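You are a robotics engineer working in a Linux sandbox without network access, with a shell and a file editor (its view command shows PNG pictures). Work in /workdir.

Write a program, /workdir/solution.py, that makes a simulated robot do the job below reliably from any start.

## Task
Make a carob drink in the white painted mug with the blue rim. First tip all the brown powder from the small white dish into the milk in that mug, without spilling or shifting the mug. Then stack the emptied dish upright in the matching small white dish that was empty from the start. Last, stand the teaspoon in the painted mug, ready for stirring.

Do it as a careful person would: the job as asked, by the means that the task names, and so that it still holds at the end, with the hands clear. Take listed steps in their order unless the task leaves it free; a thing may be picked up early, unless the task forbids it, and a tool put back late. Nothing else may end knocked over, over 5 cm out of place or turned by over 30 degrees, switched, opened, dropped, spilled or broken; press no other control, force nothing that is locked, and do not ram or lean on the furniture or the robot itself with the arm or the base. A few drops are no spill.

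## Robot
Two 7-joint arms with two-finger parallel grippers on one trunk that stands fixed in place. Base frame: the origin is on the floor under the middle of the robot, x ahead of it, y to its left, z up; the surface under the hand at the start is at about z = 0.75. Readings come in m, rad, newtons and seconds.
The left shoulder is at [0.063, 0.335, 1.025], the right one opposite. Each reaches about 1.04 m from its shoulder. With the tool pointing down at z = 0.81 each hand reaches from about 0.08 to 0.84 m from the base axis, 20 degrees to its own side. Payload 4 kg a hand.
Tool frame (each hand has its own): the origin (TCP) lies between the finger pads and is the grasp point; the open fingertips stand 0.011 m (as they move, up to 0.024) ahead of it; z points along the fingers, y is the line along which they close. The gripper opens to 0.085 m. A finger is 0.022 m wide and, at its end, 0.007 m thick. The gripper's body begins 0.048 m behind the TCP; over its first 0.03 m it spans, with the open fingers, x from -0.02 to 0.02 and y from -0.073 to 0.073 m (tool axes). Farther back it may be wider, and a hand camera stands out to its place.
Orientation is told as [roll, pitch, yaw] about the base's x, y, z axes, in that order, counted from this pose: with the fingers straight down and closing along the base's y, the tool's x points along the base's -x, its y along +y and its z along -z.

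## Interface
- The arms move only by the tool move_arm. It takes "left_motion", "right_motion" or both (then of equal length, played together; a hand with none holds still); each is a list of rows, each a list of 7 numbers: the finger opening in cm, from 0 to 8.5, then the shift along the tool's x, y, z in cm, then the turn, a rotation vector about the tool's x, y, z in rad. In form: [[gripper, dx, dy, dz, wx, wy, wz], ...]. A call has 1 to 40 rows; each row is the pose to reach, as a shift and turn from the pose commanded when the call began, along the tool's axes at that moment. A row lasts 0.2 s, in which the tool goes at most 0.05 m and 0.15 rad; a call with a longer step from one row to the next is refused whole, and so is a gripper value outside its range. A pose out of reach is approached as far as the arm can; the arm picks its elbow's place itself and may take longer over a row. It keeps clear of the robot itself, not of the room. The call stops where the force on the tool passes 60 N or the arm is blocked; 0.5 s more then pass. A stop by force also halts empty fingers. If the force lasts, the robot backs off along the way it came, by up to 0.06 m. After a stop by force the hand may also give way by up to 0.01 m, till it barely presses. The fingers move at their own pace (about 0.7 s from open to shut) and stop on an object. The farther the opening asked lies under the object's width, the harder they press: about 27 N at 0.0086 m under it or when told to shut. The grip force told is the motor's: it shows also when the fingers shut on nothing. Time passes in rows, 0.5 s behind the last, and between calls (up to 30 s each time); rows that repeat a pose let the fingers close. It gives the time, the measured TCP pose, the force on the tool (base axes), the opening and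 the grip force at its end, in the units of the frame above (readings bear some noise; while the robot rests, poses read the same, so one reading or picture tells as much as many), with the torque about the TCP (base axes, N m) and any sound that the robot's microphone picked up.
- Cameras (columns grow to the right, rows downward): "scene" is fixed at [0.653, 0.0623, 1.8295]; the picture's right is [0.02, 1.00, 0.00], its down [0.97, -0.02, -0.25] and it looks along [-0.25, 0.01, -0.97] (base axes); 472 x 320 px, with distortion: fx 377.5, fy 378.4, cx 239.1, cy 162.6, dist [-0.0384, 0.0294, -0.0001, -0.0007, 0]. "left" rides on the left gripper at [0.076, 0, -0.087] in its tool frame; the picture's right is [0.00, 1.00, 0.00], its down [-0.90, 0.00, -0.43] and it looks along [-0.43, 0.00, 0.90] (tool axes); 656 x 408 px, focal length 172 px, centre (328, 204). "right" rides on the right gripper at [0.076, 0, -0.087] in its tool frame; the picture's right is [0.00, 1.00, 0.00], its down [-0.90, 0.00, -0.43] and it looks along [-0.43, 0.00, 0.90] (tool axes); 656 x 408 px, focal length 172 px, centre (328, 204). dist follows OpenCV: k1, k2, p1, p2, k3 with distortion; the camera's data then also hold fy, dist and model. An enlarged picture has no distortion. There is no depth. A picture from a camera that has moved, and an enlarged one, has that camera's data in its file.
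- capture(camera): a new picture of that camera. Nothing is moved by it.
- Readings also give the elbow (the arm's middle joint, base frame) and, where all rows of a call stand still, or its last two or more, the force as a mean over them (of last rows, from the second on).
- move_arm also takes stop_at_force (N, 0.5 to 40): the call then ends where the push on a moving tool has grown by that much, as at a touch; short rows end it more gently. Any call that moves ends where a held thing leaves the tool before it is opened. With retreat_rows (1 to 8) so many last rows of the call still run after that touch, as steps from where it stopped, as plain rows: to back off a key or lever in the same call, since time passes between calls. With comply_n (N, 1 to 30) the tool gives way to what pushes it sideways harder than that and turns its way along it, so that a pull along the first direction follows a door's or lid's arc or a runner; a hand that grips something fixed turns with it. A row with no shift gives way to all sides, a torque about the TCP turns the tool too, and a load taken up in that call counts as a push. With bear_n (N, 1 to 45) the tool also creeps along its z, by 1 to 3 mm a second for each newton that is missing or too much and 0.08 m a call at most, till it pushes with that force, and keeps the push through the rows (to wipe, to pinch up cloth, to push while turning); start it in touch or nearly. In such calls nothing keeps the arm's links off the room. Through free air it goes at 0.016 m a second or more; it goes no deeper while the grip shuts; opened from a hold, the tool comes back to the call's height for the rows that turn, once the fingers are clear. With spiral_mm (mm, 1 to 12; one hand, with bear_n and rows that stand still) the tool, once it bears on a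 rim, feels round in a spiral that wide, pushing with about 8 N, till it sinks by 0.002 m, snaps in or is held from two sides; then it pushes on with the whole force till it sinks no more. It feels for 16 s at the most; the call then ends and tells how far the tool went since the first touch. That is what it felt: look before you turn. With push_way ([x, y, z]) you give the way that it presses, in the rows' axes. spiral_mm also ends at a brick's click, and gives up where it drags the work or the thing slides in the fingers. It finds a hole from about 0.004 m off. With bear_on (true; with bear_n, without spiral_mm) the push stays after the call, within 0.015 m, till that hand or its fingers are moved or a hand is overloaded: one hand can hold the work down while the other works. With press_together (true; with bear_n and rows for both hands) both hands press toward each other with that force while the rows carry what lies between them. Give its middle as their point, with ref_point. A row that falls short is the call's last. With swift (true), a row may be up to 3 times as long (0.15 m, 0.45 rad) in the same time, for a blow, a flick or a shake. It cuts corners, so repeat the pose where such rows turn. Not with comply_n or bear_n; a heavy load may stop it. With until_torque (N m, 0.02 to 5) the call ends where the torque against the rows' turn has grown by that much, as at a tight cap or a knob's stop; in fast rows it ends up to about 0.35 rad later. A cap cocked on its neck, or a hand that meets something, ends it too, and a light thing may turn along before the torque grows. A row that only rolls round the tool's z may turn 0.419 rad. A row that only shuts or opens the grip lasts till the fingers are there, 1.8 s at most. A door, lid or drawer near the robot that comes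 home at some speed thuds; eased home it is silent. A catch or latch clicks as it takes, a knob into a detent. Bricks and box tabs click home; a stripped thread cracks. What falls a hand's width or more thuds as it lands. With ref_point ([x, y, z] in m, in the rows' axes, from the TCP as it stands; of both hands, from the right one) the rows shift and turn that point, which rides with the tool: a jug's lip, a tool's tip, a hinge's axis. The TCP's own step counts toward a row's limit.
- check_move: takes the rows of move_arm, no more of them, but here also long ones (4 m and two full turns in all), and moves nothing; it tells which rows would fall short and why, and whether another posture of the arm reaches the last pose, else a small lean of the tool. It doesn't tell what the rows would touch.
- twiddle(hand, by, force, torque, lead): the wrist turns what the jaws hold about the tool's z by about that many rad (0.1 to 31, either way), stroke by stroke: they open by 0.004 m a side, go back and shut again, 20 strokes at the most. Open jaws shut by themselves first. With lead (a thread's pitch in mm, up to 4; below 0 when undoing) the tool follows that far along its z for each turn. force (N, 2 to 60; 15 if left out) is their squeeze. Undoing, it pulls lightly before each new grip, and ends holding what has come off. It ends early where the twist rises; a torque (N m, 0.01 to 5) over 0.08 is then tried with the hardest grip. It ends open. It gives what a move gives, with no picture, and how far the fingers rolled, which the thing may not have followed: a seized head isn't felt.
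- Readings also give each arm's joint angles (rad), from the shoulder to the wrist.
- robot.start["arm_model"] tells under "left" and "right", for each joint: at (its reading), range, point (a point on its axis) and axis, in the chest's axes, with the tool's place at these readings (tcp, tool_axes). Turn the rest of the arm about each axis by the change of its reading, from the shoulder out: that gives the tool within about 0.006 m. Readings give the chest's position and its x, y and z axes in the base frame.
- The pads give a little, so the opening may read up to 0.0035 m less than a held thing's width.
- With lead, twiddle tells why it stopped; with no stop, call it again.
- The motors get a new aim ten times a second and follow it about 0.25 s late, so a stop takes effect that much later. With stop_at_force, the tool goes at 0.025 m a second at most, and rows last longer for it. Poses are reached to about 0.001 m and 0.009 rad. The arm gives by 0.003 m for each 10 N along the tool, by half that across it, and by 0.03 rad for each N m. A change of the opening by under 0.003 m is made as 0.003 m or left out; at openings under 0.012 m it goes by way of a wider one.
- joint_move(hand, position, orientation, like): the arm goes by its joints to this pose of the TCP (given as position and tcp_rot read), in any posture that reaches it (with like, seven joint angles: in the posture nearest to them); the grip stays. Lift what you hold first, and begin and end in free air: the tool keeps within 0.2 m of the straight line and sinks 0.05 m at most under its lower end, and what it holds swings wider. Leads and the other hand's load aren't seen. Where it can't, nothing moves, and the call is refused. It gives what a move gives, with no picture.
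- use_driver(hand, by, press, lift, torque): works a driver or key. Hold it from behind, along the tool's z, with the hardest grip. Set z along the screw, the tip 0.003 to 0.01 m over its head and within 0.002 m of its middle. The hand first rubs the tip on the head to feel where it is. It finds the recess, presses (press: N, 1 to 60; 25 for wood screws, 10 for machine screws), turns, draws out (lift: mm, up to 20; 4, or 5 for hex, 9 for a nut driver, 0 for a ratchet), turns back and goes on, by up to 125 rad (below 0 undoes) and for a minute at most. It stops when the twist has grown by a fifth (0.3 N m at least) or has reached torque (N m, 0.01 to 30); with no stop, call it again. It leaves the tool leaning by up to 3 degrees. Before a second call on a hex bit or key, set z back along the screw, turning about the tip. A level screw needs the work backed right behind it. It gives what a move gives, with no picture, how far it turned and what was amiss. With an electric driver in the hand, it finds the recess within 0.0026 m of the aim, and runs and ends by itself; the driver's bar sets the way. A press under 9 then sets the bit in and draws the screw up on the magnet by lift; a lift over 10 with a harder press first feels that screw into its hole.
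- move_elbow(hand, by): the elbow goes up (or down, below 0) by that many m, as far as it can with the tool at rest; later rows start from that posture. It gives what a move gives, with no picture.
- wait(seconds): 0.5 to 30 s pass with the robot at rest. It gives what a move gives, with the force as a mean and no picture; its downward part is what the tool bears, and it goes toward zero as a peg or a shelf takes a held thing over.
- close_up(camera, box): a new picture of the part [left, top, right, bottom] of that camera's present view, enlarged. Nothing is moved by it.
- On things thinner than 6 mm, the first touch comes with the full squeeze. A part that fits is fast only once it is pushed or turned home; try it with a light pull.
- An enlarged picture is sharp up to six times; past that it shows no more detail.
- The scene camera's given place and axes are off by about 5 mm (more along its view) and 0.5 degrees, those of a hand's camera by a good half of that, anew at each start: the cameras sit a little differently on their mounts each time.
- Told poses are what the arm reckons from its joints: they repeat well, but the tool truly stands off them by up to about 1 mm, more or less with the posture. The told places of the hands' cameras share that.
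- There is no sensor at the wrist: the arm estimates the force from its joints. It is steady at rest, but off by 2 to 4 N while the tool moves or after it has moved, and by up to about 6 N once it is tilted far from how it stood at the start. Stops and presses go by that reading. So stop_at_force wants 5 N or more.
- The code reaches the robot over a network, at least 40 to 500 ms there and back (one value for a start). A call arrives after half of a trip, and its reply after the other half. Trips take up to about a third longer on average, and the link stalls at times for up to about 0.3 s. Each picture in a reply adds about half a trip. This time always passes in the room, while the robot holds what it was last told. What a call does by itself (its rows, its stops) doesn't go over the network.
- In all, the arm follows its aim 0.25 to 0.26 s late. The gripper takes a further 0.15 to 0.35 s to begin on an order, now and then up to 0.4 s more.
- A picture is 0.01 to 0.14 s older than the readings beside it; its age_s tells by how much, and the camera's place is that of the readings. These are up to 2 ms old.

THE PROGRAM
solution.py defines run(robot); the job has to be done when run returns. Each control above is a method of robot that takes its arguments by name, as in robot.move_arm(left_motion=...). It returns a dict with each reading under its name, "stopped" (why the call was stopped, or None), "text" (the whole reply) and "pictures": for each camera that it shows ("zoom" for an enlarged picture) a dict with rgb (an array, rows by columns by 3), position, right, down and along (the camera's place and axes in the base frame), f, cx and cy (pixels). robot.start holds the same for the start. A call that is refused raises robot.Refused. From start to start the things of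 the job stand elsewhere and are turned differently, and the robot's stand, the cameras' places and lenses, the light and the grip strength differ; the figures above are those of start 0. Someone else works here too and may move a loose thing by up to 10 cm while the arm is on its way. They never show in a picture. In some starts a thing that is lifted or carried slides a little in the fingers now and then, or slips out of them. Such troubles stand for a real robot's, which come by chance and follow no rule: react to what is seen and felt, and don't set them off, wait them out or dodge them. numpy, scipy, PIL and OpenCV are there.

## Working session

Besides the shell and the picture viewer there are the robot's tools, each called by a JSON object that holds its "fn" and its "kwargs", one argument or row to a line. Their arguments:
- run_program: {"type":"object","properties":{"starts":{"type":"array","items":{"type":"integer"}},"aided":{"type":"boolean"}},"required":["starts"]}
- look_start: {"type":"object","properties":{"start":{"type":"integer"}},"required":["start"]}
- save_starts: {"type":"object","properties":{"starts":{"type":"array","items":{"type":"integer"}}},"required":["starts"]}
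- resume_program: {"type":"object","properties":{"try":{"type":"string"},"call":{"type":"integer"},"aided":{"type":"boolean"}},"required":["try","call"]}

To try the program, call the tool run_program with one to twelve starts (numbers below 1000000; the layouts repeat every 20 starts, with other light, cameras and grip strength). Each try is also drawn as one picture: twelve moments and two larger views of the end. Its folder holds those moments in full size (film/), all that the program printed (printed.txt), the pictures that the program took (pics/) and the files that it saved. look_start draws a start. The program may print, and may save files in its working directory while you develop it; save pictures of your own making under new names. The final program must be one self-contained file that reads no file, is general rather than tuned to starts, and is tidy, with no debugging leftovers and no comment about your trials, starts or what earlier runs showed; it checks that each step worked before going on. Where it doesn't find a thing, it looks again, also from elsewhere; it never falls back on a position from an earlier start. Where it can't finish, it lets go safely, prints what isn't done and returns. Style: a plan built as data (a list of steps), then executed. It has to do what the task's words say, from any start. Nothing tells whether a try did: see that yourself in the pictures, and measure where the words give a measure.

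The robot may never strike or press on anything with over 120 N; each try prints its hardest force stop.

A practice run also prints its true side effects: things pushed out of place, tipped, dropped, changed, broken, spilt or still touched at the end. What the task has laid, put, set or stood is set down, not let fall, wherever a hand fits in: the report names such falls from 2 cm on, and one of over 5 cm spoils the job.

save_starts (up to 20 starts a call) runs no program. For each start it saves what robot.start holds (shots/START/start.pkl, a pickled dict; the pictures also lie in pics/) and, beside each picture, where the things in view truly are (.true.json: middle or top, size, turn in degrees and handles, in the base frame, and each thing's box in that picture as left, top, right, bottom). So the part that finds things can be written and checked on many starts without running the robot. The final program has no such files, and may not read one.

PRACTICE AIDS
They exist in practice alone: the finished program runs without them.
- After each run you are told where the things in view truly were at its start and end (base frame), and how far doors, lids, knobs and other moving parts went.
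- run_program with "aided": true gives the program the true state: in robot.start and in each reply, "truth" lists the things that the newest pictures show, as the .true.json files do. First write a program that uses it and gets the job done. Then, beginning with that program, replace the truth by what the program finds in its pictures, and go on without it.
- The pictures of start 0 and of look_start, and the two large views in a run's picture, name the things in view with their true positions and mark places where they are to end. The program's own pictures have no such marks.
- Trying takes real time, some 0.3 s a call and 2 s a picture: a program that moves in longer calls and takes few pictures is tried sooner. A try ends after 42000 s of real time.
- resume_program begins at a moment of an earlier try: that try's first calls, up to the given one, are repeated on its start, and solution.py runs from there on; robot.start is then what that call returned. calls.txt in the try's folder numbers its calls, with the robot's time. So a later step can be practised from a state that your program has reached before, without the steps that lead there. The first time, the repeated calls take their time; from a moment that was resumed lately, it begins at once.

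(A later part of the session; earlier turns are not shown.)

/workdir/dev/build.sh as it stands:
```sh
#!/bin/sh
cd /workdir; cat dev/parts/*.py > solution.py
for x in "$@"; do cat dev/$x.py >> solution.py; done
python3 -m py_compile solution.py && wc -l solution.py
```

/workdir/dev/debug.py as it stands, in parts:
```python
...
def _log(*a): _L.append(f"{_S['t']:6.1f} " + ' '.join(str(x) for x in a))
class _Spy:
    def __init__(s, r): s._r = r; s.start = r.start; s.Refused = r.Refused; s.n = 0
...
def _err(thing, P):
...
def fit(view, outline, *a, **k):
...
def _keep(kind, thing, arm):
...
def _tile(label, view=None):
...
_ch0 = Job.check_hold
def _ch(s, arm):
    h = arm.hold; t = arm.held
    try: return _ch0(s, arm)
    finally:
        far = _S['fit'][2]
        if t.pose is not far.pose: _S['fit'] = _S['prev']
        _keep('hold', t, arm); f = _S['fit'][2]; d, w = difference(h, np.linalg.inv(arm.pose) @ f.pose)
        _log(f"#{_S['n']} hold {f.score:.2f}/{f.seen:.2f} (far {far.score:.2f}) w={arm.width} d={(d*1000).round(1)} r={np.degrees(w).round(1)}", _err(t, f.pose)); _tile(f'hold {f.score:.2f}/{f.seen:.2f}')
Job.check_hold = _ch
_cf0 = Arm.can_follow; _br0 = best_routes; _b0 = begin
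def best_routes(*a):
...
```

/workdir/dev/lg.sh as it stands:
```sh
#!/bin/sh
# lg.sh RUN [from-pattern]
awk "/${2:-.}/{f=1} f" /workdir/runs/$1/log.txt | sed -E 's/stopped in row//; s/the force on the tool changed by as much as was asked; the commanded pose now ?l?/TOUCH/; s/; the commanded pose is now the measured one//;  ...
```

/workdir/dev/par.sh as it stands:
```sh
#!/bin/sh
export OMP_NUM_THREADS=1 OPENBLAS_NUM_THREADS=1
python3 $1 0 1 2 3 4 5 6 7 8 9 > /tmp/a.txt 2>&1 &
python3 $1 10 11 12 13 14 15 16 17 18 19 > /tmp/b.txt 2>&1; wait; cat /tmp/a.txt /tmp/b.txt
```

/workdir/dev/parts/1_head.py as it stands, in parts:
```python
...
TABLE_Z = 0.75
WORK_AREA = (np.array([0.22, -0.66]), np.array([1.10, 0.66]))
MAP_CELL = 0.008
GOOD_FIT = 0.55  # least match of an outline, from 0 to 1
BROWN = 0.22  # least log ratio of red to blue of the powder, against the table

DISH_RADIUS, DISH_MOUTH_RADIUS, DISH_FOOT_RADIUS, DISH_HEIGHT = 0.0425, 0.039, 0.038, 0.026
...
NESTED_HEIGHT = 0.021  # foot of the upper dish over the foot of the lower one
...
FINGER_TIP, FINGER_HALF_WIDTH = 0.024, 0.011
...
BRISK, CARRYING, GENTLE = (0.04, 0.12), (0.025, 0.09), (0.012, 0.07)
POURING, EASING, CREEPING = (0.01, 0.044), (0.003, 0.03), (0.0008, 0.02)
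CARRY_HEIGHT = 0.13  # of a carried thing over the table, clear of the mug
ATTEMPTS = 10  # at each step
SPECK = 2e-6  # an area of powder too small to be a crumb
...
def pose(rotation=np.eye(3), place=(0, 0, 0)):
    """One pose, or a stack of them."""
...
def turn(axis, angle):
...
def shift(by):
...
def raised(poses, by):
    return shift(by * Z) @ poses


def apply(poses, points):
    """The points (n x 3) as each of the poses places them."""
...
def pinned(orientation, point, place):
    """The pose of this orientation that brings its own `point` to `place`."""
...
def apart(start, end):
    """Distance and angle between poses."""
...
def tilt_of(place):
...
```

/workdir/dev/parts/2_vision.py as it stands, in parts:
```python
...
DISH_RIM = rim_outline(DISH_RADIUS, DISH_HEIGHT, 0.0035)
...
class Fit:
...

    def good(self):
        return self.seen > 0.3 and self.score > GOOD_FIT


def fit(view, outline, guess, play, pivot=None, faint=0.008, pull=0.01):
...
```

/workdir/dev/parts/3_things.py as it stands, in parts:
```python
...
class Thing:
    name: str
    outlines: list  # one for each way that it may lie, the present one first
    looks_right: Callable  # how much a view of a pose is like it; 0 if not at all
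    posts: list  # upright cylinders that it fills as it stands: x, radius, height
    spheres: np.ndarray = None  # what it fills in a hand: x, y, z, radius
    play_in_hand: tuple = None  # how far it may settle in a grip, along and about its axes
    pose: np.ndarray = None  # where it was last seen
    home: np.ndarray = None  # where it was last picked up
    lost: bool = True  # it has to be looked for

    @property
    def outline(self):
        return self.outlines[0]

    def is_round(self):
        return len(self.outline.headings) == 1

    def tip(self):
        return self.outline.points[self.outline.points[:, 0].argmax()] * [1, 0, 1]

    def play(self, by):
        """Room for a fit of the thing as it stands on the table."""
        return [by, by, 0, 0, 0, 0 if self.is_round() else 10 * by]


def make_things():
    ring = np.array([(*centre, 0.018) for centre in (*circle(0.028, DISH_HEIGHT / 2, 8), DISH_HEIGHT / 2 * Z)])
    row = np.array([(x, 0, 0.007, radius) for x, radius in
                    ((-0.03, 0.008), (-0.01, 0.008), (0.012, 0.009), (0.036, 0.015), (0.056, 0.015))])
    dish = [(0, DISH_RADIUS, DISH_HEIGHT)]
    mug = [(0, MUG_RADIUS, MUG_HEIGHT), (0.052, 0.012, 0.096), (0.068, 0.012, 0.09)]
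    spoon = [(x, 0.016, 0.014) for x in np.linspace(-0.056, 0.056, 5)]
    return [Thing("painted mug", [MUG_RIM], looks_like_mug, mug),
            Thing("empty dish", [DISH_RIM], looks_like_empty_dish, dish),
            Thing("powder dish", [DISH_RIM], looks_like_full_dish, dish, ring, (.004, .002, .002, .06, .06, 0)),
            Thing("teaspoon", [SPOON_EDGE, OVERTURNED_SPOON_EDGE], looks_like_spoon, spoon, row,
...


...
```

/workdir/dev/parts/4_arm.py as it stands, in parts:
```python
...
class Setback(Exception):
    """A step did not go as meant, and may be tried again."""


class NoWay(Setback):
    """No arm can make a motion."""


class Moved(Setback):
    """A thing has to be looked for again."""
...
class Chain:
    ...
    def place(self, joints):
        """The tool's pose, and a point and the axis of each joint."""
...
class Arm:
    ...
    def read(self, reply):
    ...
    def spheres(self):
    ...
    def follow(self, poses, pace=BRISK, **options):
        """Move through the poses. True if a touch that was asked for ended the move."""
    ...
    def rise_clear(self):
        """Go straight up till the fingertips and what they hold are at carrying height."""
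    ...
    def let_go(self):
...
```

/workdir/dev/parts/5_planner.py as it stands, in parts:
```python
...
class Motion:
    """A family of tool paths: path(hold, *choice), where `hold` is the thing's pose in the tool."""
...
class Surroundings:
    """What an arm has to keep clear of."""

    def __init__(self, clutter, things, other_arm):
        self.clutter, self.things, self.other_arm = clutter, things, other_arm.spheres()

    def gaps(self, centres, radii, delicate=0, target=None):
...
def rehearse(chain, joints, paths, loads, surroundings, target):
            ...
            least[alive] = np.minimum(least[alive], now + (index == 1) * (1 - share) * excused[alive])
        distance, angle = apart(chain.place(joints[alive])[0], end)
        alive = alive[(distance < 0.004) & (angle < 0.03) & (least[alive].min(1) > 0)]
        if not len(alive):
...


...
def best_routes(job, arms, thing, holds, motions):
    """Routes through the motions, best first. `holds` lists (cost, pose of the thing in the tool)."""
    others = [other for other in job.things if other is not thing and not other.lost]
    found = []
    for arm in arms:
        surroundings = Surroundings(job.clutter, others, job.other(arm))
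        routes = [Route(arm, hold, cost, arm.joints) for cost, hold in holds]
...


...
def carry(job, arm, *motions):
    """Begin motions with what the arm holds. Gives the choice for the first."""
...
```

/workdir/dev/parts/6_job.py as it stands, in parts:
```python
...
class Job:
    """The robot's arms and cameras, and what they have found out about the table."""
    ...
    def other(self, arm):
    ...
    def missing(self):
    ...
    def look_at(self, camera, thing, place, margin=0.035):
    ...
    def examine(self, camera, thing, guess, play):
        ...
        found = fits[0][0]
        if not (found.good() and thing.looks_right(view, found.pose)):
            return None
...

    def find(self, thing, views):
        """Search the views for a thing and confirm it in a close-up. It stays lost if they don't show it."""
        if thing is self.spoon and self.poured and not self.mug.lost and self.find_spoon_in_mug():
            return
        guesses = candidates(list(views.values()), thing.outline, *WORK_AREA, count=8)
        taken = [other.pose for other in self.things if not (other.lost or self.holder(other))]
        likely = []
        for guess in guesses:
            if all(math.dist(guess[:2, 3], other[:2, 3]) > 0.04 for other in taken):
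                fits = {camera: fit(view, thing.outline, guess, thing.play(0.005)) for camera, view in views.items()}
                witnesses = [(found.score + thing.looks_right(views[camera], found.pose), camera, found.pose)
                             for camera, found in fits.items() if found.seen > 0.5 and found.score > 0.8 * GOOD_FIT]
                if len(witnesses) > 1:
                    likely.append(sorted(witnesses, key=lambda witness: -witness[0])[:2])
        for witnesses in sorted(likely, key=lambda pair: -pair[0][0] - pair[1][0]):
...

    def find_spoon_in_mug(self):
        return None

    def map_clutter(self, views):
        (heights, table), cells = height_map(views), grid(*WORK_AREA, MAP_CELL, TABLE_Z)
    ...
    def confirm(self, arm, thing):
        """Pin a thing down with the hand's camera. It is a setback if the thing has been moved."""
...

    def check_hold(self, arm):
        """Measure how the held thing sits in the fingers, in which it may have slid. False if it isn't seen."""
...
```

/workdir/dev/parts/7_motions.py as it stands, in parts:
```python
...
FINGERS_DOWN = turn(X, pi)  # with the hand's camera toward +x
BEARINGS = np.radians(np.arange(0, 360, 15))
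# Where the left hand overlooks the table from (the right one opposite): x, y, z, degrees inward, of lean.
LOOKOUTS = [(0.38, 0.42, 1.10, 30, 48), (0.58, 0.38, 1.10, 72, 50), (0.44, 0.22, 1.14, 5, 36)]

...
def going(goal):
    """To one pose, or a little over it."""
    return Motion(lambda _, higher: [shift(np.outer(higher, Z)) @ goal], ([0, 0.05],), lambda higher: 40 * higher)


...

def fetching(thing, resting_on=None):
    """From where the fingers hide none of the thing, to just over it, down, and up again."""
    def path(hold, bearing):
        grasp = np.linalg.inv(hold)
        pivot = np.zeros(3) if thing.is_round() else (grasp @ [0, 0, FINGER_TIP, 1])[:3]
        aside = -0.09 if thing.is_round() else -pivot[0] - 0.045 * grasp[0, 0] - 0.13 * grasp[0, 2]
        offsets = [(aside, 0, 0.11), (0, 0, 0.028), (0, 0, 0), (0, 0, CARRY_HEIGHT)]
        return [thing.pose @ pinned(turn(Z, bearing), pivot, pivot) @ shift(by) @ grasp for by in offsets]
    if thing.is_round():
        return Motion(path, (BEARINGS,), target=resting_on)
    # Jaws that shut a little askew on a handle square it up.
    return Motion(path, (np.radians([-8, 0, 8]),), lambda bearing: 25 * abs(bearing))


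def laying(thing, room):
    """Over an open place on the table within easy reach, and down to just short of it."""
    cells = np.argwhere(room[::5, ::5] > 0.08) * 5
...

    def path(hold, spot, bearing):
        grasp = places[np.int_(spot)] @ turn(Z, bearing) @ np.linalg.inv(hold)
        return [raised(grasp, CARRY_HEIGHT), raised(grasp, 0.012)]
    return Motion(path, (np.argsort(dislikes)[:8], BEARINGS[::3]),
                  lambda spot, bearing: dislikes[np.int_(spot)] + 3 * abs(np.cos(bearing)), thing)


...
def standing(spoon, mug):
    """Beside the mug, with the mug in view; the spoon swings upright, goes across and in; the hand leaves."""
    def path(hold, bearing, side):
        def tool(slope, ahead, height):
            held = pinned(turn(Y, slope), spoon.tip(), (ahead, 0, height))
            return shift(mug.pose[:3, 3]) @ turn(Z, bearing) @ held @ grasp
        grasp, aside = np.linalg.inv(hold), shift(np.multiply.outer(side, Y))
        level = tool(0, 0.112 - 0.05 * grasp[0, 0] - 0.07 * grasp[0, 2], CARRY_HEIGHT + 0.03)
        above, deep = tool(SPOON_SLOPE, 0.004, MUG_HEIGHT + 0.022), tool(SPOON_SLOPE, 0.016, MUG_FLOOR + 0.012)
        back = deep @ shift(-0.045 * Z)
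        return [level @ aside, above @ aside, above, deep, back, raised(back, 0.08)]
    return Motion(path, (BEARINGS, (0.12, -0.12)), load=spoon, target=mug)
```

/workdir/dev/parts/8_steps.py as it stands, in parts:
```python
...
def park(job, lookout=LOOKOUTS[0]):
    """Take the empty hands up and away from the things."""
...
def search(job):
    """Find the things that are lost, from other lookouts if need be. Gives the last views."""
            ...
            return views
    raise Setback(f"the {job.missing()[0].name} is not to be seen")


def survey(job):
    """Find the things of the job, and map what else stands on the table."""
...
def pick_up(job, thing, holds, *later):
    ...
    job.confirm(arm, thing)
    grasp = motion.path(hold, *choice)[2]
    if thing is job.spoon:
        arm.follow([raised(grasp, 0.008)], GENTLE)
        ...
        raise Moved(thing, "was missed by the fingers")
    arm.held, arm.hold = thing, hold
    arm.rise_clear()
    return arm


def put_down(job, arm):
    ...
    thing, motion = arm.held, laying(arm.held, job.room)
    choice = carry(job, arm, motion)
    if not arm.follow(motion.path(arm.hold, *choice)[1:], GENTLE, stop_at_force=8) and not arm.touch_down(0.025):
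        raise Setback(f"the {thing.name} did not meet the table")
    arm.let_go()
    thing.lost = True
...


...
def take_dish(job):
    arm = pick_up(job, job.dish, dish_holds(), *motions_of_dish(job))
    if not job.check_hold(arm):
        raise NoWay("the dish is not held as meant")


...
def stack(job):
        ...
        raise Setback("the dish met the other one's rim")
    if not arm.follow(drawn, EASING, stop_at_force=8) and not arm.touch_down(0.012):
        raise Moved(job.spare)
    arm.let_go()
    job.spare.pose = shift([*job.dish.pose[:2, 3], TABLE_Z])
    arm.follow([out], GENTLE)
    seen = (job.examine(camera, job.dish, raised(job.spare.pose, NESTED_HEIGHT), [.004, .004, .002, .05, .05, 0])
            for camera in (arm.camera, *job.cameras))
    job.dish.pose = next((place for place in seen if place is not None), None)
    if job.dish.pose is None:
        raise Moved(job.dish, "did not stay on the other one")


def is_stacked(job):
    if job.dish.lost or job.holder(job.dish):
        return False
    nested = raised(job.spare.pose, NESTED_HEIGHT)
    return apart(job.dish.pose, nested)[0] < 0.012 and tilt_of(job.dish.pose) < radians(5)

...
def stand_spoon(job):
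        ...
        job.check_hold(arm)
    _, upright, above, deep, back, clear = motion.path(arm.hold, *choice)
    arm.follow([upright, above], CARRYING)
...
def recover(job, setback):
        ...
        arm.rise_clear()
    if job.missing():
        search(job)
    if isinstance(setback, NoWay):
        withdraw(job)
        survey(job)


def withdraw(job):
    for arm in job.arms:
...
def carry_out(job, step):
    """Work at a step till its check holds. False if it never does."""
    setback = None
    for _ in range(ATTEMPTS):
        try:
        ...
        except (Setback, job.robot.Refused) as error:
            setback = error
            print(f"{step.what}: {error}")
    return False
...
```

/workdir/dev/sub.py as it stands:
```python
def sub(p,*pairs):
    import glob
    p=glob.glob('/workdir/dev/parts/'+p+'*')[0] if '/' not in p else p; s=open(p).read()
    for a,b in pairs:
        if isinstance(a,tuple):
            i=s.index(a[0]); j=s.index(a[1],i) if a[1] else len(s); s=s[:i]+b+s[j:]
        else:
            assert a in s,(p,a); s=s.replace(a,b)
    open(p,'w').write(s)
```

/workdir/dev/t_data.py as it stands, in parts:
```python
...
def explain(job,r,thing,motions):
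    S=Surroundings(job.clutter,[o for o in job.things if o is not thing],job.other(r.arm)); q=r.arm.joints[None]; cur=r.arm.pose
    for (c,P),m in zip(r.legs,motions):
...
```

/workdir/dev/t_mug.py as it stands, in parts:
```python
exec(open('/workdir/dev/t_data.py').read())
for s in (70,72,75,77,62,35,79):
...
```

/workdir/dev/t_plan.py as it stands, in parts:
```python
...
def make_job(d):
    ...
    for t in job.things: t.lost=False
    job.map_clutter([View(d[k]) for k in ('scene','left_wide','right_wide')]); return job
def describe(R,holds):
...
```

```bash
cd /workdir && python3 - <<'E'
exec(open('dev/sub.py').read())
sub('1_',("GOOD_FIT = 0.55  # least match of an outline, from 0 to 1\n",""),
("ATTEMPTS = 10  # at each step","LOW_HEIGHT = 0.04  # the same, over open table\nPATIENCE = 12  # the weight of setbacks at which a step is given up"))
sub('2_',("\n    def good(self):\n        return self.seen > 0.3 and self.score > GOOD_FIT\n",""))
sub('3_',("    home: np.ndarray = None  # where it was last picked up\n",""),
("    def tip(self):",'''    def matches(self, found, strictness=1.0):
        """Whether a fit is good enough. Shiny steel shows less of its outline than a rim does."""
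        return found.seen > 0.3 and found.score > strictness * (0.64 if self.is_round() else 0.5)

    def tip(self):'''),("(.004, .002, .002, .06, .06, 0)","(.004, .0015, .001, .06, .06, 0)"))
sub('4_',('''    """A step did not go as meant, and may be tried again."""\n''','''    """A step did not go as meant, and may be tried again."""\n    weight = 1\n'''),
('''class NoWay(Setback):\n    """No arm can make a motion."""\n''','''class NoWay(Setback):\n    """There is no going on without starting afresh."""\n    weight = 3\n'''))
sub('5_',('''    def __init__(self, clutter, things, other_arm):
        self.clutter, self.things, self.other_arm = clutter, things, other_arm.spheres()
''','''    def __init__(self, job, arm, handled):
        self.clutter, self.other_arm = job.clutter, job.other(arm).spheres()
        self.things = [thing for thing in job.things if thing is not handled and not thing.lost]
        self.front_edge = WORK_AREA[0][0] + job.room.any(1).argmax() * MAP_CELL

    def brink(self, centres):
        """How much nearer to the table's edge carried things are than is safe at their height."""
        return (1.5 * (centres[..., 2] - TABLE_Z) - (centres[..., 0] - self.front_edge)).max(1, initial=0)
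'''),("    others = [other for other in job.things if other is not thing and not other.lost]\n",""),
("Surroundings(job.clutter, others, job.other(arm))","Surroundings(job, arm, thing)"),
("        distance, angle = apart(chain.place(joints[alive])[0], end)\n","        cost[alive] += 6 * surroundings.brink(apply(end, loads[alive, :, :3]))\n        distance, angle = apart(chain.place(joints[alive])[0], end)\n"))
sub('6_',("found.good() and thing.looks_right","thing.matches(found) and thing.looks_right"),
("found.seen > 0.5 and found.score > 0.8 * GOOD_FIT","found.seen > 0.5 and thing.matches(found, 0.85)"),
('''        if thing is self.spoon and self.poured and not self.mug.lost and self.find_spoon_in_mug():
            return
''',''),
("    def find(self, thing, views):\n        \"\"\"Search the views for a thing and confirm it in a close-up. It stays lost if they don't show it.\"\"\"\n",
'''    def find(self, thing, views):
        """Look for a thing; for the spoon also in the mug. It stays lost if it is not to be seen."""
        standing = Fit(np.eye(4), 0.0, 0.0)
        if thing is self.spoon and self.poured and not self.mug.lost:
            close_ups = [self.look_at(camera, self.mug, self.mug.pose, margin=0.04) for camera in self.cameras]
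            standing = handle_over_rim(close_ups, self.mug.pose)
        if standing.score < 0.5:
            self.find_on_table(thing, views)
        if thing.lost and standing.score > 0.36:
            thing.pose, thing.lost = standing.pose, False

    def find_on_table(self, thing, views):
        """Search the views for a thing, and confirm it in a close-up."""
'''),
("    def find_spoon_in_mug(self):\n        return None\n\n",""),
(("    def check_hold",None),'''    def sight_dish(self, guess):
        """The dish's pose as a free hand's camera shows it, which sees its tilt well. None if none does."""
        play, rim = [0.004, 0.004, 0.003, 0.08, 0.08, 0], guess @ shift(DISH_HEIGHT * Z)
        fits = [fit(self.look_at(arm.camera, self.dish, guess, margin=0.02), DISH_RIM, guess, play, rim, pull=0.004)
                for arm in self.arms if not arm.held]
        fits = [found for found in fits if found.seen > 0.5 and self.dish.matches(found, 0.85)]
        return max(fits, key=lambda found: found.score * found.seen).pose if fits else None

    def check_hold(self, arm, tilted_like=None):
        """Measure how the held thing sits in the fingers, in which it may have slid. False if it isn't seen."""
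        thing, play = arm.held, np.array(arm.held.play_in_hand)
        guess, grip = thing.pose, (arm.pose @ [0, 0, 0.017, 1])[:3]
        if tilted_like is not None:
            guess = pinned(turn(np.cross(guess[:3, 2], tilted_like[:3, 2]), 1.0), grip, grip) @ guess
            play[3:] /= 8
        view = self.look_at(arm.camera, thing, guess, margin=0.02)
        near, far = (fit(view, thing.outline, guess, slack * play, pose(guess[:3, :3], grip), pull=0.012)
                     for slack in (1, 4))
        found = far if far.score > max(near.score + 0.15, 0.7) else near
        if thing.matches(found):
            thing.pose, arm.hold = found.pose, np.linalg.inv(arm.pose) @ found.pose
        return thing.matches(found, 0.65)


'''))
sub('7_',("BEARINGS = np.radians(np.arange(0, 360, 15))\n","BEARINGS = np.radians(np.arange(0, 360, 15))\nHEIGHTS = (LOW_HEIGHT, CARRY_HEIGHT)\n"),
(("def fetching","def laying"),'''def fetching(thing, resting_on=None):
    """From where the fingers hide none of the thing, to just over it, down, and up again."""
    def path(hold, bearing, height):
        grasp = np.linalg.inv(hold)
        pivot = np.zeros(3) if thing.is_round() else (grasp @ [0, 0, FINGER_TIP, 1])[:3]
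        aside = -0.09 if thing.is_round() else -pivot[0] - 0.045 * grasp[0, 0] - 0.13 * grasp[0, 2]
        down = [thing.pose @ pinned(turn(Z, bearing), pivot, pivot) @ shift(by) @ grasp
                for by in ((aside, 0, 0.11), (0, 0, 0.028), (0, 0, 0))]
        return [*down, raised(down[-1], height)]
    if thing.is_round():
        return Motion(path, (BEARINGS, [CARRY_HEIGHT]), target=resting_on)
    # Jaws that shut a little askew on a handle square it up.
    return Motion(path, (np.radians([-8, 0, 8]), HEIGHTS), lambda bearing, height: 25 * abs(bearing) + 20 * height)


'''),
('''    def path(hold, spot, bearing):''','''    def path(hold, spot, bearing, height):'''),("raised(grasp, CARRY_HEIGHT), raised(grasp, 0.012)","raised(grasp, height), raised(grasp, 0.012)"),
('''BEARINGS[::3]),
                  lambda spot, bearing: dislikes[np.int_(spot)] + 3 * abs(np.cos(bearing)), thing)''','''BEARINGS[::3], HEIGHTS), dislike, thing)'''),
("    return Motion(path, (np.argsort(dislikes)",'''
    def dislike(spot, bearing, height):
        return dislikes[np.int_(spot)] + 3 * abs(np.cos(bearing)) + 20 * height
    return Motion(path, (np.argsort(dislikes)'''),
("[shift(np.outer(higher, Z)) @ goal]","[raised(goal, higher)]"),
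("    def path(hold, bearing, side):\n        def tool(slope, ahead, height):\n            held = pinned(turn(Y, slope), spoon.tip(), (ahead, 0, height))","    def path(hold, bearing, side, height):\n        def tool(slope, ahead, up):\n            held = pinned(turn(Y, slope), spoon.tip(), (ahead, 0, up))"),
("CARRY_HEIGHT + 0.03)\n","CARRY_HEIGHT + 0.01) @ aside\n"),
("return [level @ aside, above @ aside,","return [raised(level, height - CARRY_HEIGHT), level, above @ aside,"),
("Motion(path, (BEARINGS, (0.12, -0.12)), load=spoon, target=mug)","Motion(path, (BEARINGS, (0.12, -0.12), HEIGHTS), lambda bearing, side, height: 20 * height, spoon, mug)"))
sub('1_',("    return shift(by * Z) @ poses","    return shift(np.multiply.outer(by, Z)) @ poses"))
sub('8_',('raise Setback(f"the {job.missing()[0].name} is not to be seen")','raise NoWay(f"the {job.missing()[0].name} is not to be seen")'),
("    grasp = motion.path(hold, *choice)[2]\n","    grasp, lifted = motion.path(hold, *choice)[2:]\n"),
("    arm.held, arm.hold = thing, hold\n    arm.rise_clear()\n","    arm.held, arm.hold = thing, hold\n    arm.follow([lifted], CARRYING)\n"),
("        job.check_hold(arm)\n        job.confirm(arm, job.spare)","        job.check_hold(arm, job.sight_dish(job.dish.pose))\n        job.confirm(arm, job.spare)"),
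(("    if not arm.follow(drawn, EASING","def is_stacked"),'''    arm.follow(drawn, EASING, stop_at_force=8)
    arm.let_go()
    job.spare.pose = shift([*job.dish.pose[:2, 3], TABLE_Z])
    arm.follow([out], GENTLE)
    for lookout in LOOKOUTS:
        park(job, lookout)
        seen = job.sight_dish(raised(job.spare.pose, NESTED_HEIGHT))
        if seen is not None:
            job.dish.pose = seen
            return
    raise Moved(job.dish, "did not stay on the other one")


'''),("tilt_of(job.dish.pose) < radians(5)","tilt_of(job.dish.pose) < radians(6)"),
("    choice = carry(job, arm, motion)\n    job.confirm(arm, job.mug)\n","    choice = carry(job, arm, motion)\n    arm.follow([motion.path(arm.hold, *choice)[1]], CARRYING)\n    job.confirm(arm, job.mug)\n"),
("    _, upright, above, deep, back, clear = motion.path(arm.hold, *choice)","    upright, above, deep, back, clear = motion.path(arm.hold, *choice)[2:]"),
('''    if job.missing():
        search(job)
    if isinstance(setback, NoWay):
        withdraw(job)
        survey(job)
''','''    if isinstance(setback, NoWay):
        withdraw(job)
        survey(job)
    elif job.missing():
        search(job)
'''),("    setback = None\n    for _ in range(ATTEMPTS):","    setback, patience = None, PATIENCE\n    while patience > 0:"),
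("            setback = error\n","            setback, patience = error, patience - getattr(error, \"weight\", NoWay.weight)\n"))
sub('dev/t_data.py',("Surroundings(job.clutter,[o for o in job.things if o is not thing],job.other(r.arm))","Surroundings(job,r.arm,thing)"))
sub('dev/debug.py',("def _ch(s, arm):","def _ch(s, arm, *a):"),("_ch0(s, arm)","_ch0(s, arm, *a)"),("_cf0 = Arm.can_follow;",'''_sd0 = Job.sight_dish
def _sd(s, guess):
    P = _sd0(s, guess); f = _S['fit'][2]; _keep('sight', s.dish, None)
    _log(f"#{_S['n']} sight {f.score:.2f}/{f.seen:.2f}", 'NO' if P is None else _err(s.dish, P)); _tile(f'sight {f.score:.2f}/{f.seen:.2f}'); return P
Job.sight_dish = _sd
_hr0 = handle_over_rim
def handle_over_rim(views, mug):
    f = _hr0(views, mug); _log(f"#{_S['n']} handle {f.score:.2f}"); _tile(f'handle {f.score:.2f}', views[1]); return f
_cf0 = Arm.can_follow;'''))
E
grep -n "GOOD_FIT\|\.good()\|ATTEMPTS" dev/parts/*; dev/build.sh debug; sed -i "s/job.map_clutter(\[View(d\[k\]) for k in ('scene','left_wide','right_wide')\])/job.map_clutter([View(d[k]) for k in ('scene','left_wide','right_wide')])/" dev/t_plan.py; dev/par.sh dev/t_plan.py
```

```text
1495 solution.py
 0 dish left hold4 cost 16.1 [300   7] [225  35 148] [285  35] 17s | spoon left hold2 cost 10.1 [0 2] [75  7  2] 4s
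 1 dish right hold5 cost 7.9 [90  7] [120  35 148] [60 35] 13s | spoon right hold4 cost 6.3 [0 2] [150  -7   2] 3s
 2 dish left hold4 cost 17.9 [285   7] [240  35 148] [45 35] 14s | spoon right hold4 cost 7.5 [0 2] [150  -7   2] 2s
 3 dish right hold4 cost 19.5 [90  7] [120  15 148] [105  35] 19s | spoon right hold2 cost 13.3 [0 2] [135   7   2] 2s
 4 dish right hold5 cost 15.3 [90  7] [135  35 148] [60 35] 17s | spoon left hold5 cost 9.9 [0 2] [75 -7  2] 4s
 5 dish right hold3 cost 12.1 [135   7] [150  35 136] [30 35] 13s | spoon left hold5 cost 7.1 [0 2] [45 -7  2] 5s
 6 dish left hold4 cost 7.3 [300   7] [225  35 148] [300  35] 21s | spoon right hold4 cost 7.3 [0 2] [150  -7   2] 4s
 7 dish right hold5 cost 16.6 [105   7] [150  35 148] [90 35] 17s | spoon right hold3 cost 11.6 [0 2] [270   7   2] 3s
 8 dish left hold4 cost 13.7 [255   7] [210  35 148] [270  35] 20s | spoon right hold5 cost 6.5 [0 2] [270   7   2] 4s
 9 dish right hold5 cost 10.4 [105   7] [135  35 148] [75 35] 19s | spoon left hold4 cost 8.6 [0 2] [210   7   2] 5s
10 dish right hold5 cost 5.4 [75  7] [105  55 148] [60 35] 14s | spoon NONE 0s
11 dish right hold3 cost 7.2 [135   7] [120  35 136] [60 35] 14s | spoon left hold5 cost 7.4 [0 2] [60  7  7] 3s
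12 dish right hold5 cost 14.4 [75  7] [105  35 148] [75 35] 18s | spoon right hold1 cost 9.4 [0 2] [285   7   2] 1s
13 dish right hold5 cost 15.2 [90  7] [150  35 148] [60 35] 17s | spoon right hold4 cost 11.9 [0 2] [165  -7   2] 3s
14 dish left hold4 cost 19.3 [285   7] [225  35 148] [300  35] 18s | spoon right hold3 cost 10.6 [0 2] [270   7   2] 2s
15 dish left hold2 cost 14.1 [300   7] [225  35 136] [15 35] 10s | spoon right hold2 cost 8.9 [0 2] [285  -7   2] 3s
16 dish right hold5 cost 14.6 [90  7] [135  35 148] [90 35] 17s | spoon right hold2 cost 8.5 [0 2] [165  -7   2] 2s
17 dish right hold5 cost 16.2 [75  7] [135  35 148] [75 35] 15s | spoon right hold1 cost 12.7 [0 2] [300  -7   2] 1s
18 dish right hold5 cost 7.9 [105   7] [135  55 148] [60  0] 14s | spoon right hold1 cost 6.5 [0 2] [165   7   2] 1s
19 dish right hold4 cost 10.8 [120   7] [300  35 148] [ 0 35] 15s | spoon right hold1 cost 13.3 [0 2] [270  -7   2] 1s
```

{"fn": "run_program", "kwargs": {
  "starts": [90,95,98,99,91,83,84,87],
  "aided": true
}}

```text
start 90: the program ran to its end; ended at 310 s after 169 calls; force stops 0; side effects: none; picture: runs/022_start90/film.png
truly, at the start (base frame, m): small dish middle [0.58, -0.037, 0.763], turned 40.0 degrees; painted mug middle [0.748, -0.102, 0.801], turned 169.0 degrees; small dish middle [0.742, 0.165, 0.763], turned 26.0 degrees; teaspoon middle [0.795, -0.218, 0.757], turned 161.0 degrees
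truly, at the end (base frame, m): small dish middle [0.736, 0.171, 0.784], turned 49.0 degrees; painted mug middle [0.748, -0.102, 0.801], turned 169.0 degrees; small dish middle [0.736, 0.171, 0.763], turned 26.0 degrees; teaspoon middle [0.764, -0.084, 0.82], turned -91.0 degrees
truly, parts that move: kitchen scale tare button slides from 0 (shut) to 2 (open) mm: -0 at the start, -0 to -0 on the way, -0 at the end
pick up the dish of powder: the powder dish slipped out of the fingers
stand the teaspoon in the mug: the teaspoon slipped out of the fingers

start 95: the program ran to its end; ended at 203 s after 104 calls; force stops 0; side effects: none; picture: runs/022_start95/film.png
truly, at the start (base frame, m): small dish middle [0.676, 0.425, 0.763], turned 0.0 degrees; painted mug middle [0.486, -0.01, 0.801], turned 174.0 degrees; small dish middle [0.935, 0.261, 0.763], turned 57.0 degrees; teaspoon middle [0.685, -0.111, 0.757], turned 37.0 degrees
truly, at the end (base frame, m): small dish middle [0.937, 0.256, 0.784], turned 74.0 degrees; painted mug middle [0.486, -0.01, 0.801], turned 174.0 degrees; small dish middle [0.937, 0.256, 0.763], turned 56.0 degrees; teaspoon middle [0.516, -0.021, 0.819], turned 136.0 degrees
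truly, parts that move: kitchen scale tare button slides from 0 (shut) to 2 (open) mm: -0 at the start, -0 to -0 on the way, -0 at the end; syrup bottle flip lid turns from 0 (shut) to 150 (open) degrees: -0 at the start, -0 to -0 on the way, -0 at the end
stack the emptied dish in the other one: the left hand stopped 0.022 m and 0.35 rad short
stack the emptied dish in the other one: the left hand stopped 0.063 m and 0.01 rad short
stack the emptied dish in the other one: the left hand stopped 0.043 m and 0.01 rad short
stack the emptied dish in the other one: the left hand stopped 0.021 m and 0.01 rad short

start 98: the program ran to its end; ended at 162 s after 88 calls; force stops 0; side effects: none; picture: runs/022_start98/film.png
truly, at the start (base frame, m): small dish middle [0.597, 0.036, 0.763], turned -167.0 degrees; painted mug middle [0.676, 0.181, 0.801], turned 105.0 degrees; small dish middle [0.811, 0.202, 0.763], turned 56.0 degrees; teaspoon middle [0.601, -0.159, 0.757], turned -164.0 degrees; lid middle [0.697, 0.325, 0.849], turned -75.0 degrees; coaster middle [0.557, -0.335, 0.753], turned -78.0 degrees
truly, at the end (base frame, m): small dish middle [0.806, 0.2, 0.785], turned 154.0 degrees; painted mug middle [0.676, 0.181, 0.801], turned 105.0 degrees; small dish middle [0.807, 0.201, 0.763], turned 53.0 degrees; teaspoon middle [0.687, 0.16, 0.816], turned 163.0 degrees; kitchen scale tare button middle [0.534, 0.49, 0.769], slid to -0.0 (shut 0.0, open 0.002); lid middle [0.697, 0.325, 0.849], turned -75.0 degrees; kitchen scale middle [0.617, 0.55, 0.759], turned -87.0 degrees; coaster middle [0.557, -0.335, 0.753], turned -78.0 degrees
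truly, parts that move: kitchen scale tare button slides from 0 (shut) to 2 (open) mm: -0 at the start, -0 to -0 on the way, -0 at the end; syrup bottle flip lid turns from 0 (shut) to 150 (open) degrees: -0 at the start, -0 to -0 on the way, -0 at the end

start 99: the program ran to its end; ended at 183 s after 103 calls; force stops 0; side effects: none; picture: runs/022_start99/film.png
truly, at the start (base frame, m): small dish middle [0.528, 0.349, 0.763], turned 172.0 degrees; painted mug middle [0.66, -0.003, 0.801], turned 125.0 degrees; small dish middle [0.677, 0.141, 0.763], turned -151.0 degrees; teaspoon middle [0.452, -0.39, 0.757], turned -122.0 degrees; lid middle [0.702, 0.275, 0.849], turned -75.0 degrees; kitchen scale tare button middle [0.539, 0.44, 0.769], slid to -0.0 (shut 0.0, open 0.002); carob jar middle [0.702, 0.275, 0.801], turned -75.0 degrees
truly, at the end (base frame, m): small dish middle [0.675, 0.136, 0.785], turned -120.0 degrees; painted mug middle [0.66, -0.003, 0.801], turned 125.0 degrees; small dish middle [0.676, 0.137, 0.763], turned -150.0 degrees; teaspoon middle [0.662, -0.011, 0.814], turned -73.0 degrees; kitchen scale tare button middle [0.539, 0.44, 0.769], slid to -0.0 (shut 0.0, open 0.002); coaster middle [0.562, -0.385, 0.753], turned -78.0 degrees; kitchen scale middle [0.622, 0.5, 0.759], turned -87.0 degrees; lid middle [0.702, 0.275, 0.849], turned -75.0 degrees
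truly, parts that move: kitchen scale tare button slides from 0 (shut) to 2 (open) mm: -0 at the start, -0 to -0 on the way, -0 at the end; syrup bottle flip lid turns from 0 (shut) to 150 (open) degrees: -0 at the start, -0 to -0 on the way, -0 at the end
stand the teaspoon in the mug: the teaspoon slipped out of the fingers

start 91: the program ran to its end; ended at 199 s after 88 calls; force stops 0; side effects: none; picture: runs/022_start91/film.png
truly, at the start (base frame, m): small dish middle [0.428, 0.089, 0.763], turned 152.0 degrees; painted mug middle [0.542, -0.057, 0.801], turned 164.0 degrees; small dish middle [0.784, 0.07, 0.763], turned -33.0 degrees; teaspoon middle [0.354, -0.12, 0.757], turned 36.0 degrees; lid middle [0.704, 0.225, 0.849], turned -75.0 degrees; kitchen scale tare button middle [0.541, 0.39, 0.769], slid to -0.0 (shut 0.0, open 0.002); carob jar middle [0.704, 0.225, 0.801], turned -75.0 degrees
truly, at the end (base frame, m): small dish middle [0.778, 0.072, 0.783], turned 77.0 degrees; painted mug middle [0.542, -0.057, 0.801], turned 164.0 degrees; small dish middle [0.778, 0.072, 0.763], turned -36.0 degrees; teaspoon middle [0.552, -0.074, 0.819], turned 61.0 degrees; kitchen scale tare button middle [0.541, 0.39, 0.769], slid to -0.0 (shut 0.0, open 0.002); coaster middle [0.564, -0.435, 0.753], turned -78.0 degrees; kitchen scale middle [0.624, 0.45, 0.759], turned -87.0 degrees; lid middle [0.704, 0.225, 0.849], turned -75.0 degrees
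truly, parts that move: kitchen scale tare button slides from 0 (shut) to 2 (open) mm: -0 at the start, -0 to -0 on the way, -0 at the end; syrup bottle flip lid turns from 0 (shut) to 150 (open) degrees: -0 at the start, -0 to -0 on the way, -0 at the end

start 83: the program ran to its end; ended at 199 s after 88 calls; force stops 0; side effects: none; picture: runs/022_start83/film.png
truly, at the start (base frame, m): small dish middle [0.742, 0.132, 0.763], turned -61.0 degrees; painted mug middle [0.476, -0.185, 0.801], turned 22.0 degrees; small dish middle [0.514, 0.324, 0.763], turned -38.0 degrees; teaspoon middle [0.668, -0.275, 0.757], turned 16.0 degrees
truly, at the end (base frame, m): small dish middle [0.51, 0.321, 0.784], turned -22.0 degrees; painted mug middle [0.476, -0.185, 0.801], turned 22.0 degrees; small dish middle [0.51, 0.321, 0.763], turned -40.0 degrees; teaspoon middle [0.471, -0.201, 0.819], turned 134.0 degrees; kitchen scale tare button middle [0.612, 0.44, 0.769], slid to -0.0 (shut 0.0, open 0.002); coaster middle [0.635, -0.385, 0.753], turned -78.0 degrees
truly, parts that move: kitchen scale tare button slides from 0 (shut) to 2 (open) mm: -0 at the start, -0 to -0 on the way, -0 at the end

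start 84: the program ran to its end; ended at 449 s after 252 calls; force stops 0; side effects: none; picture: runs/022_start84/film.png
truly, at the start (base frame, m): small dish middle [0.637, 0.214, 0.763], turned 110.0 degrees; painted mug middle [0.525, 0.053, 0.801], turned -83.0 degrees; small dish middle [0.813, 0.105, 0.763], turned -113.0 degrees; teaspoon middle [0.59, -0.258, 0.757], turned -19.0 degrees
truly, at the end (base frame, m): small dish middle [0.815, 0.107, 0.783], turned 112.0 degrees; painted mug middle [0.525, 0.053, 0.801], turned -83.0 degrees; small dish middle [0.815, 0.107, 0.763], turned -113.0 degrees; teaspoon middle [0.521, 0.051, 0.82], turned 74.0 degrees
truly, parts that move: kitchen scale tare button slides from 0 (shut) to 2 (open) mm: -0 at the start, -0 to -0 on the way, -0 at the end; syrup bottle flip lid turns from 0 (shut) to 150 (open) degrees: -0 at the start, -0 to -0 on the way, -0 at the end
stack the emptied dish in the other one: it has not worked
pick up the teaspoon: the teaspoon is no longer where it was
stand the teaspoon in the mug: the teaspoon slipped out of the fingers
stand the teaspoon in the mug: the teaspoon is no longer where it was
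stand the teaspoon in the mug: the teaspoon is no longer where it was
stand the teaspoon in the mug: the teaspoon slipped out of the fingers
stand the teaspoon in the mug: the teaspoon slipped out of the fingers

start 87: the program ran to its end; ended at 208 s after 111 calls; force stops 0; side effects: none; picture: runs/022_start87/film.png
truly, at the start (base frame, m): small dish middle [0.456, 0.294, 0.763], turned -97.0 degrees; painted mug middle [0.501, 0.066, 0.801], turned 3.0 degrees; small dish middle [0.676, 0.063, 0.763], turned -28.0 degrees; teaspoon middle [0.451, -0.34, 0.757], turned -151.0 degrees; lid middle [0.729, 0.275, 0.849], turned -75.0 degrees; coaster middle [0.589, -0.385, 0.753], turned -78.0 degrees
truly, at the end (base frame, m): small dish middle [0.669, 0.063, 0.785], turned -103.0 degrees; painted mug middle [0.501, 0.066, 0.801], turned 3.0 degrees; small dish middle [0.668, 0.064, 0.763], turned -29.0 degrees; teaspoon middle [0.484, 0.083, 0.818], turned -91.0 degrees; coaster middle [0.589, -0.385, 0.753], turned -78.0 degrees; kitchen scale middle [0.649, 0.5, 0.759], turned -87.0 degrees
truly, parts that move: kitchen scale tare button slides from 0 (shut) to 2 (open) mm: -0 at the start, -0 to -0 on the way, -0 at the end; syrup bottle flip lid turns from 0 (shut) to 150 (open) degrees: -0 at the start, -0 to -0 on the way, -0 at the end
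stand the teaspoon in the mug: the teaspoon slipped out of the fingers
```

```bash
cd /workdir; for s in 90 95 98 99 91 83 84 87; do echo "== $s"; dev/lg.sh 022_start$s | grep -E "powder_left|sight|handle|left the" | cut -c8-110; done; dev/lg.sh 022_start95 powder_left | head -32
```

```text
== 90
28 EXTRA 6 (right): the held thing left the tool [0.6153, -0.0613, 0.9119] F [-1.3, -1.5, -2.3] w 0.0
#54 powder_left 0.0mm2
#59 sight 0.53/1.00 NO
#63 sight 0.60/1.00 err [-1.6 4.1 1.8] tilt 4.0/3
#74 sight 0.80/1.00 err [ 3.3 0. -3.9] tilt 2.3/2
#98 handle 0.16
#111 EXTRA 25 (right): the held thing left the tool [0.6346, -0.1675, 0.8166] F [0.9, -0.2, -0.6] w 0.0
#120 handle 0.18
#153 handle 0.43
== 95
40 powder_left 0.0mm2
#45 sight 0.72/0.95 err [-3.2 -7.3 0.3] tilt 3.5/4
#49 sight 0.76/0.94 err [ 0.9 -2.6 -1.2] tilt 1.7/1
#61 sight 0.66/1.00 err [-1. -4. -1.5] tilt 0.8/1
#65 sight 0.73/1.00 err [ 0.7 -1.8 -1.4] tilt 0.5/1
#76 sight 0.84/1.00 err [ 3. -3.9 -6.5] tilt 4.0/4
#104 handle 0.70
== 98
40 powder_left 0.0mm2
45 sight 0.61/0.92 err [ 5. -2.7 -3.1] tilt 2.3/1
49 sight 0.55/0.88 err [ 3.4 -2.4 -2.2] tilt 4.8/1
#60 sight 0.85/1.00 err [ 3. -1.8 -2.7] tilt 1.9/2
#88 handle 0.57
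== 99
40 powder_left 0.0mm2
#45 sight 0.68/0.90 err [ 0. 0.3 -1.7] tilt 0.4/0
#49 sight 0.77/0.88 err [-0.2 -1. -0.3] tilt 0.3/1
#60 sight 0.80/1.00 err [ 0.5 -3.1 -1.9] tilt 4.6/4
#78 EXTRA 18 (right): the held thing left the tool [0.6685, -0.0128, 0.8677] F [-1.2, -1.4, 5.0] w 0.0
#87 handle 0.50
== 91
#40 powder_left 0.0mm2
#45 sight 0.59/1.00 err [ 0.6 1.1 -2. ] tilt 2.3/1
#49 sight 0.62/1.00 err [-0.3 1.3 -1.4] tilt 0.6/2
#60 sight 0.82/1.00 err [ 1.3 1.5 -3.5] tilt 1.9/3
#88 handle 0.58
== 83
#40 powder_left 0.0mm2
#45 sight 0.74/0.75 err [ 1. 1.5 -2.2] tilt 1.3/1
#49 sight 0.79/0.78 err [ 0.8 2.1 -0.3] tilt 0.7/1
#60 sight 0.69/1.00 err [ 0.8 1.7 -1.1] tilt 1.8/1
#88 handle 0.67
== 84
40 powder_left 0.0mm2
#45 sight 0.53/0.96 NO
#49 sight 0.53/1.00 NO
#60 sight 0.78/1.00 err [0.1 0.3 1.9] tilt 10.5/10
#72 sight 0.67/0.71 err [2.2 1.8 0.2] tilt 5.7/6
#76 sight 0.74/0.66 err [1.2 1.6 1.2] tilt 0.5/1
#87 sight 0.81/1.00 err [1.1 0.8 1.3] tilt 1.9/2
#101 handle 0.15
#114 EXTRA 9 (left): the held thing left the tool [0.6034, -0.1668, 0.8173] F [-0.1, -1.4, 0.8] w 0.0
#123 handle 0.14
#138 handle 0.15
#159 handle 0.15
#170 EXTRA 2 (left): the held thing left the tool [0.5897, -0.1947, 0.8077] F [0.3, 0.9, 0.2] w 0.0
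#179 handle 0.13
#198 EXTRA 7 (left): the held thing left the tool [0.615, -0.0933, 0.8173] F [-0.3, 0.5, -1.3] w 0.0
#207 handle 0.14
#236 handle 0.50
== 87
41 powder_left 0.0mm2
#46 sight 0.61/0.88 err [ 2.2 -0.4 -2. ] tilt 5.3/5
#50 sight 0.72/0.83 err [-0.6 3.6 0.7] tilt 1.5/0
#61 sight 0.81/1.00 err [ 0.5 1.3 -1.7] tilt 2.4/3
#73 EXTRA 9 (right): the held thing left the tool [0.5542, -0.1183, 0.8159] F [0.4, 0.5, -2.7] w 0.0
#82 handle 0.15
#111 handle 0.64
 97.8 #40 powder_left 0.0mm2
 112.3 #44 ROUTE powder dish left hold0 cost 1.4 [30 35] 0s q [ 0.56 0.98 0.64 1.08 -0.27 0.57 -0.78]
 112.3 #45 sight 0.72/0.95 err [-3.2 -7.3 0.3] tilt 3.5/4
 112.3 #46 hold 0.83/0.57 (far 0.83) w=0.0036 d=[-3.2 -0.8 10.5] r=[1.4 3.6 2.1] err [0.2 0.8 0.1] tilt 4.1/4
 112.3 #47 see empty dish by left: ok 0.88/1.00 d=4.1 err [-0. -0.6 0. ] tilt 0.0/0
 115.7 #49 sight 0.76/0.94 err [ 0.9 -2.6 -1.2] tilt 1.7/1
 115.7 #50 hold 0.69/0.55 (far 0.83) w=0.0036 d=[-0.6 0.2 -1. ] r=[-1.4 0.2 -0.9] err [-0.6 -1.4 1.4] tilt 1.4/1
 115.7 #51 see empty dish by left: ok 0.85/0.67 d=0.3 err [ 0.1 -0.3 0. ] tilt 0.0/0
 122.5 #54 EXTRA left hand out of reach, approached as far as the arm can: row 3 (row 3: joint 4 at its end (1 is at the should [0.9113, 0.2834, 0.8415] F [-2.2, 0.4, -0.
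 122.5 PRINT stack the emptied dish in the other one: the left hand stopped 0.022 m and 0.35 rad short
 124.6 #55 EXTRA left hand out of reach, approached as far as the arm can: row 3 (row 3: joint 4 at its end (1 is at the should [0.9094, 0.2842, 0.8834] F [-2.5, 0.0, -0.
 124.6 PRINT stack the emptied dish in the other one: the left hand stopped 0.063 m and 0.01 rad short
 126.1 #56 EXTRA left hand out of reach, approached as far as the arm can: row 2 (row 2: joint 4 at its end (1 is at the should [0.9075, 0.285, 0.904] F [-2.5, -0.5, 0.0]
 126.1 PRINT stack the emptied dish in the other one: the left hand stopped 0.043 m and 0.01 rad short
 127.6 #57 EXTRA left hand out of reach, approached as far as the arm can: row 2 (row 2: joint 4 at its end (1 is at the should [0.9051, 0.2858, 0.9252] F [-3.0, -0.2, 0.
 127.6 PRINT stack the emptied dish in the other one: the left hand stopped 0.021 m and 0.01 rad short
 131.5 #60 ROUTE powder dish left hold0 cost 8.4 [15 35] 0s q [ 0.41 0.89 0.55 1.13 -0.61 0.61 -0.16]
 131.5 #61 sight 0.66/1.00 err [-1. -4. -1.5] tilt 0.8/1
 131.5 #62 hold 0.84/0.56 (far 0.88) w=0.0036 d=[ 0.3 -1.3 1.7] r=[-0. -0. -0.] err [ 0.7 0.2 -0.8] tilt 0.6/1
 131.5 #63 see empty dish by left: ok 0.87/1.00 d=0.6 err [-0.1 -0.8 0. ] tilt 0.0/0
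 135.2 #65 sight 0.73/1.00 err [ 0.7 -1.8 -1.4] tilt 0.5/1
 135.2 #66 hold 0.82/0.58 (far 0.84) w=0.0036 d=[-0.8 0.9 0.2] r=[ 0.6 -0. 0.4] err [ 0.4 -0.2 -0.8] tilt 0.6/1
 135.2 #67 see empty dish by left: ok 0.87/0.67 d=0.5 err [-0.1 -0.3 0. ] tilt 0.0/0
 151.9 #74 ROUTE None left hold0 cost 3.8 [0] 0s q [-0.87 -0.11 0.16 2.13 -0.88 1.26 1.9 ]
 151.9 #76 sight 0.84/1.00 err [ 3. -3.9 -6.5] tilt 4.0/4
 158.4 #78 ROUTE teaspoon right hold2 cost 7.4 [0 2] [135 7 2] 2s q [ 0.36 0.7 0.18 1.39 -0.24 0.91 0.55]
 158.4 #79 see teaspoon by right: ok 0.81/1.00 d=2.2 up(other 0.79) err [-0.5 -0.4 0. ] tilt 0.0/0
 160.6 #81 see teaspoon by right: ok 0.83/1.00 d=1.0 up(other 0.73) err [-0.7 -1.4 0. ] tilt 0.0/0
 166.2 #83 EXTRA 16 (right): TOUCH [0.6484, -0.1409, 0.7754] F [0.2, -0.2, 2.0] w 0.0224
 174.8 #88 ROUTE teaspoon right hold0 cost 5.0 [135 7 2] 0s q [ 0.41 1.17 -0.26 0.66 0.08 1.38 1.83]
 176.3 #90 see mug by right: ok 0.97/1.00 d=2.1 err [ 0.9 0.4 -0. ] tilt 0.0/0
 176.3 #91 hold 0.87/0.87 (far 0.88) w=0.0092 d=[ 1.2 -1.5 1.3] r=[ 0. -0.6 -0.2] err [-0.4 -0.6 -1.2] tilt 0.6/1
```

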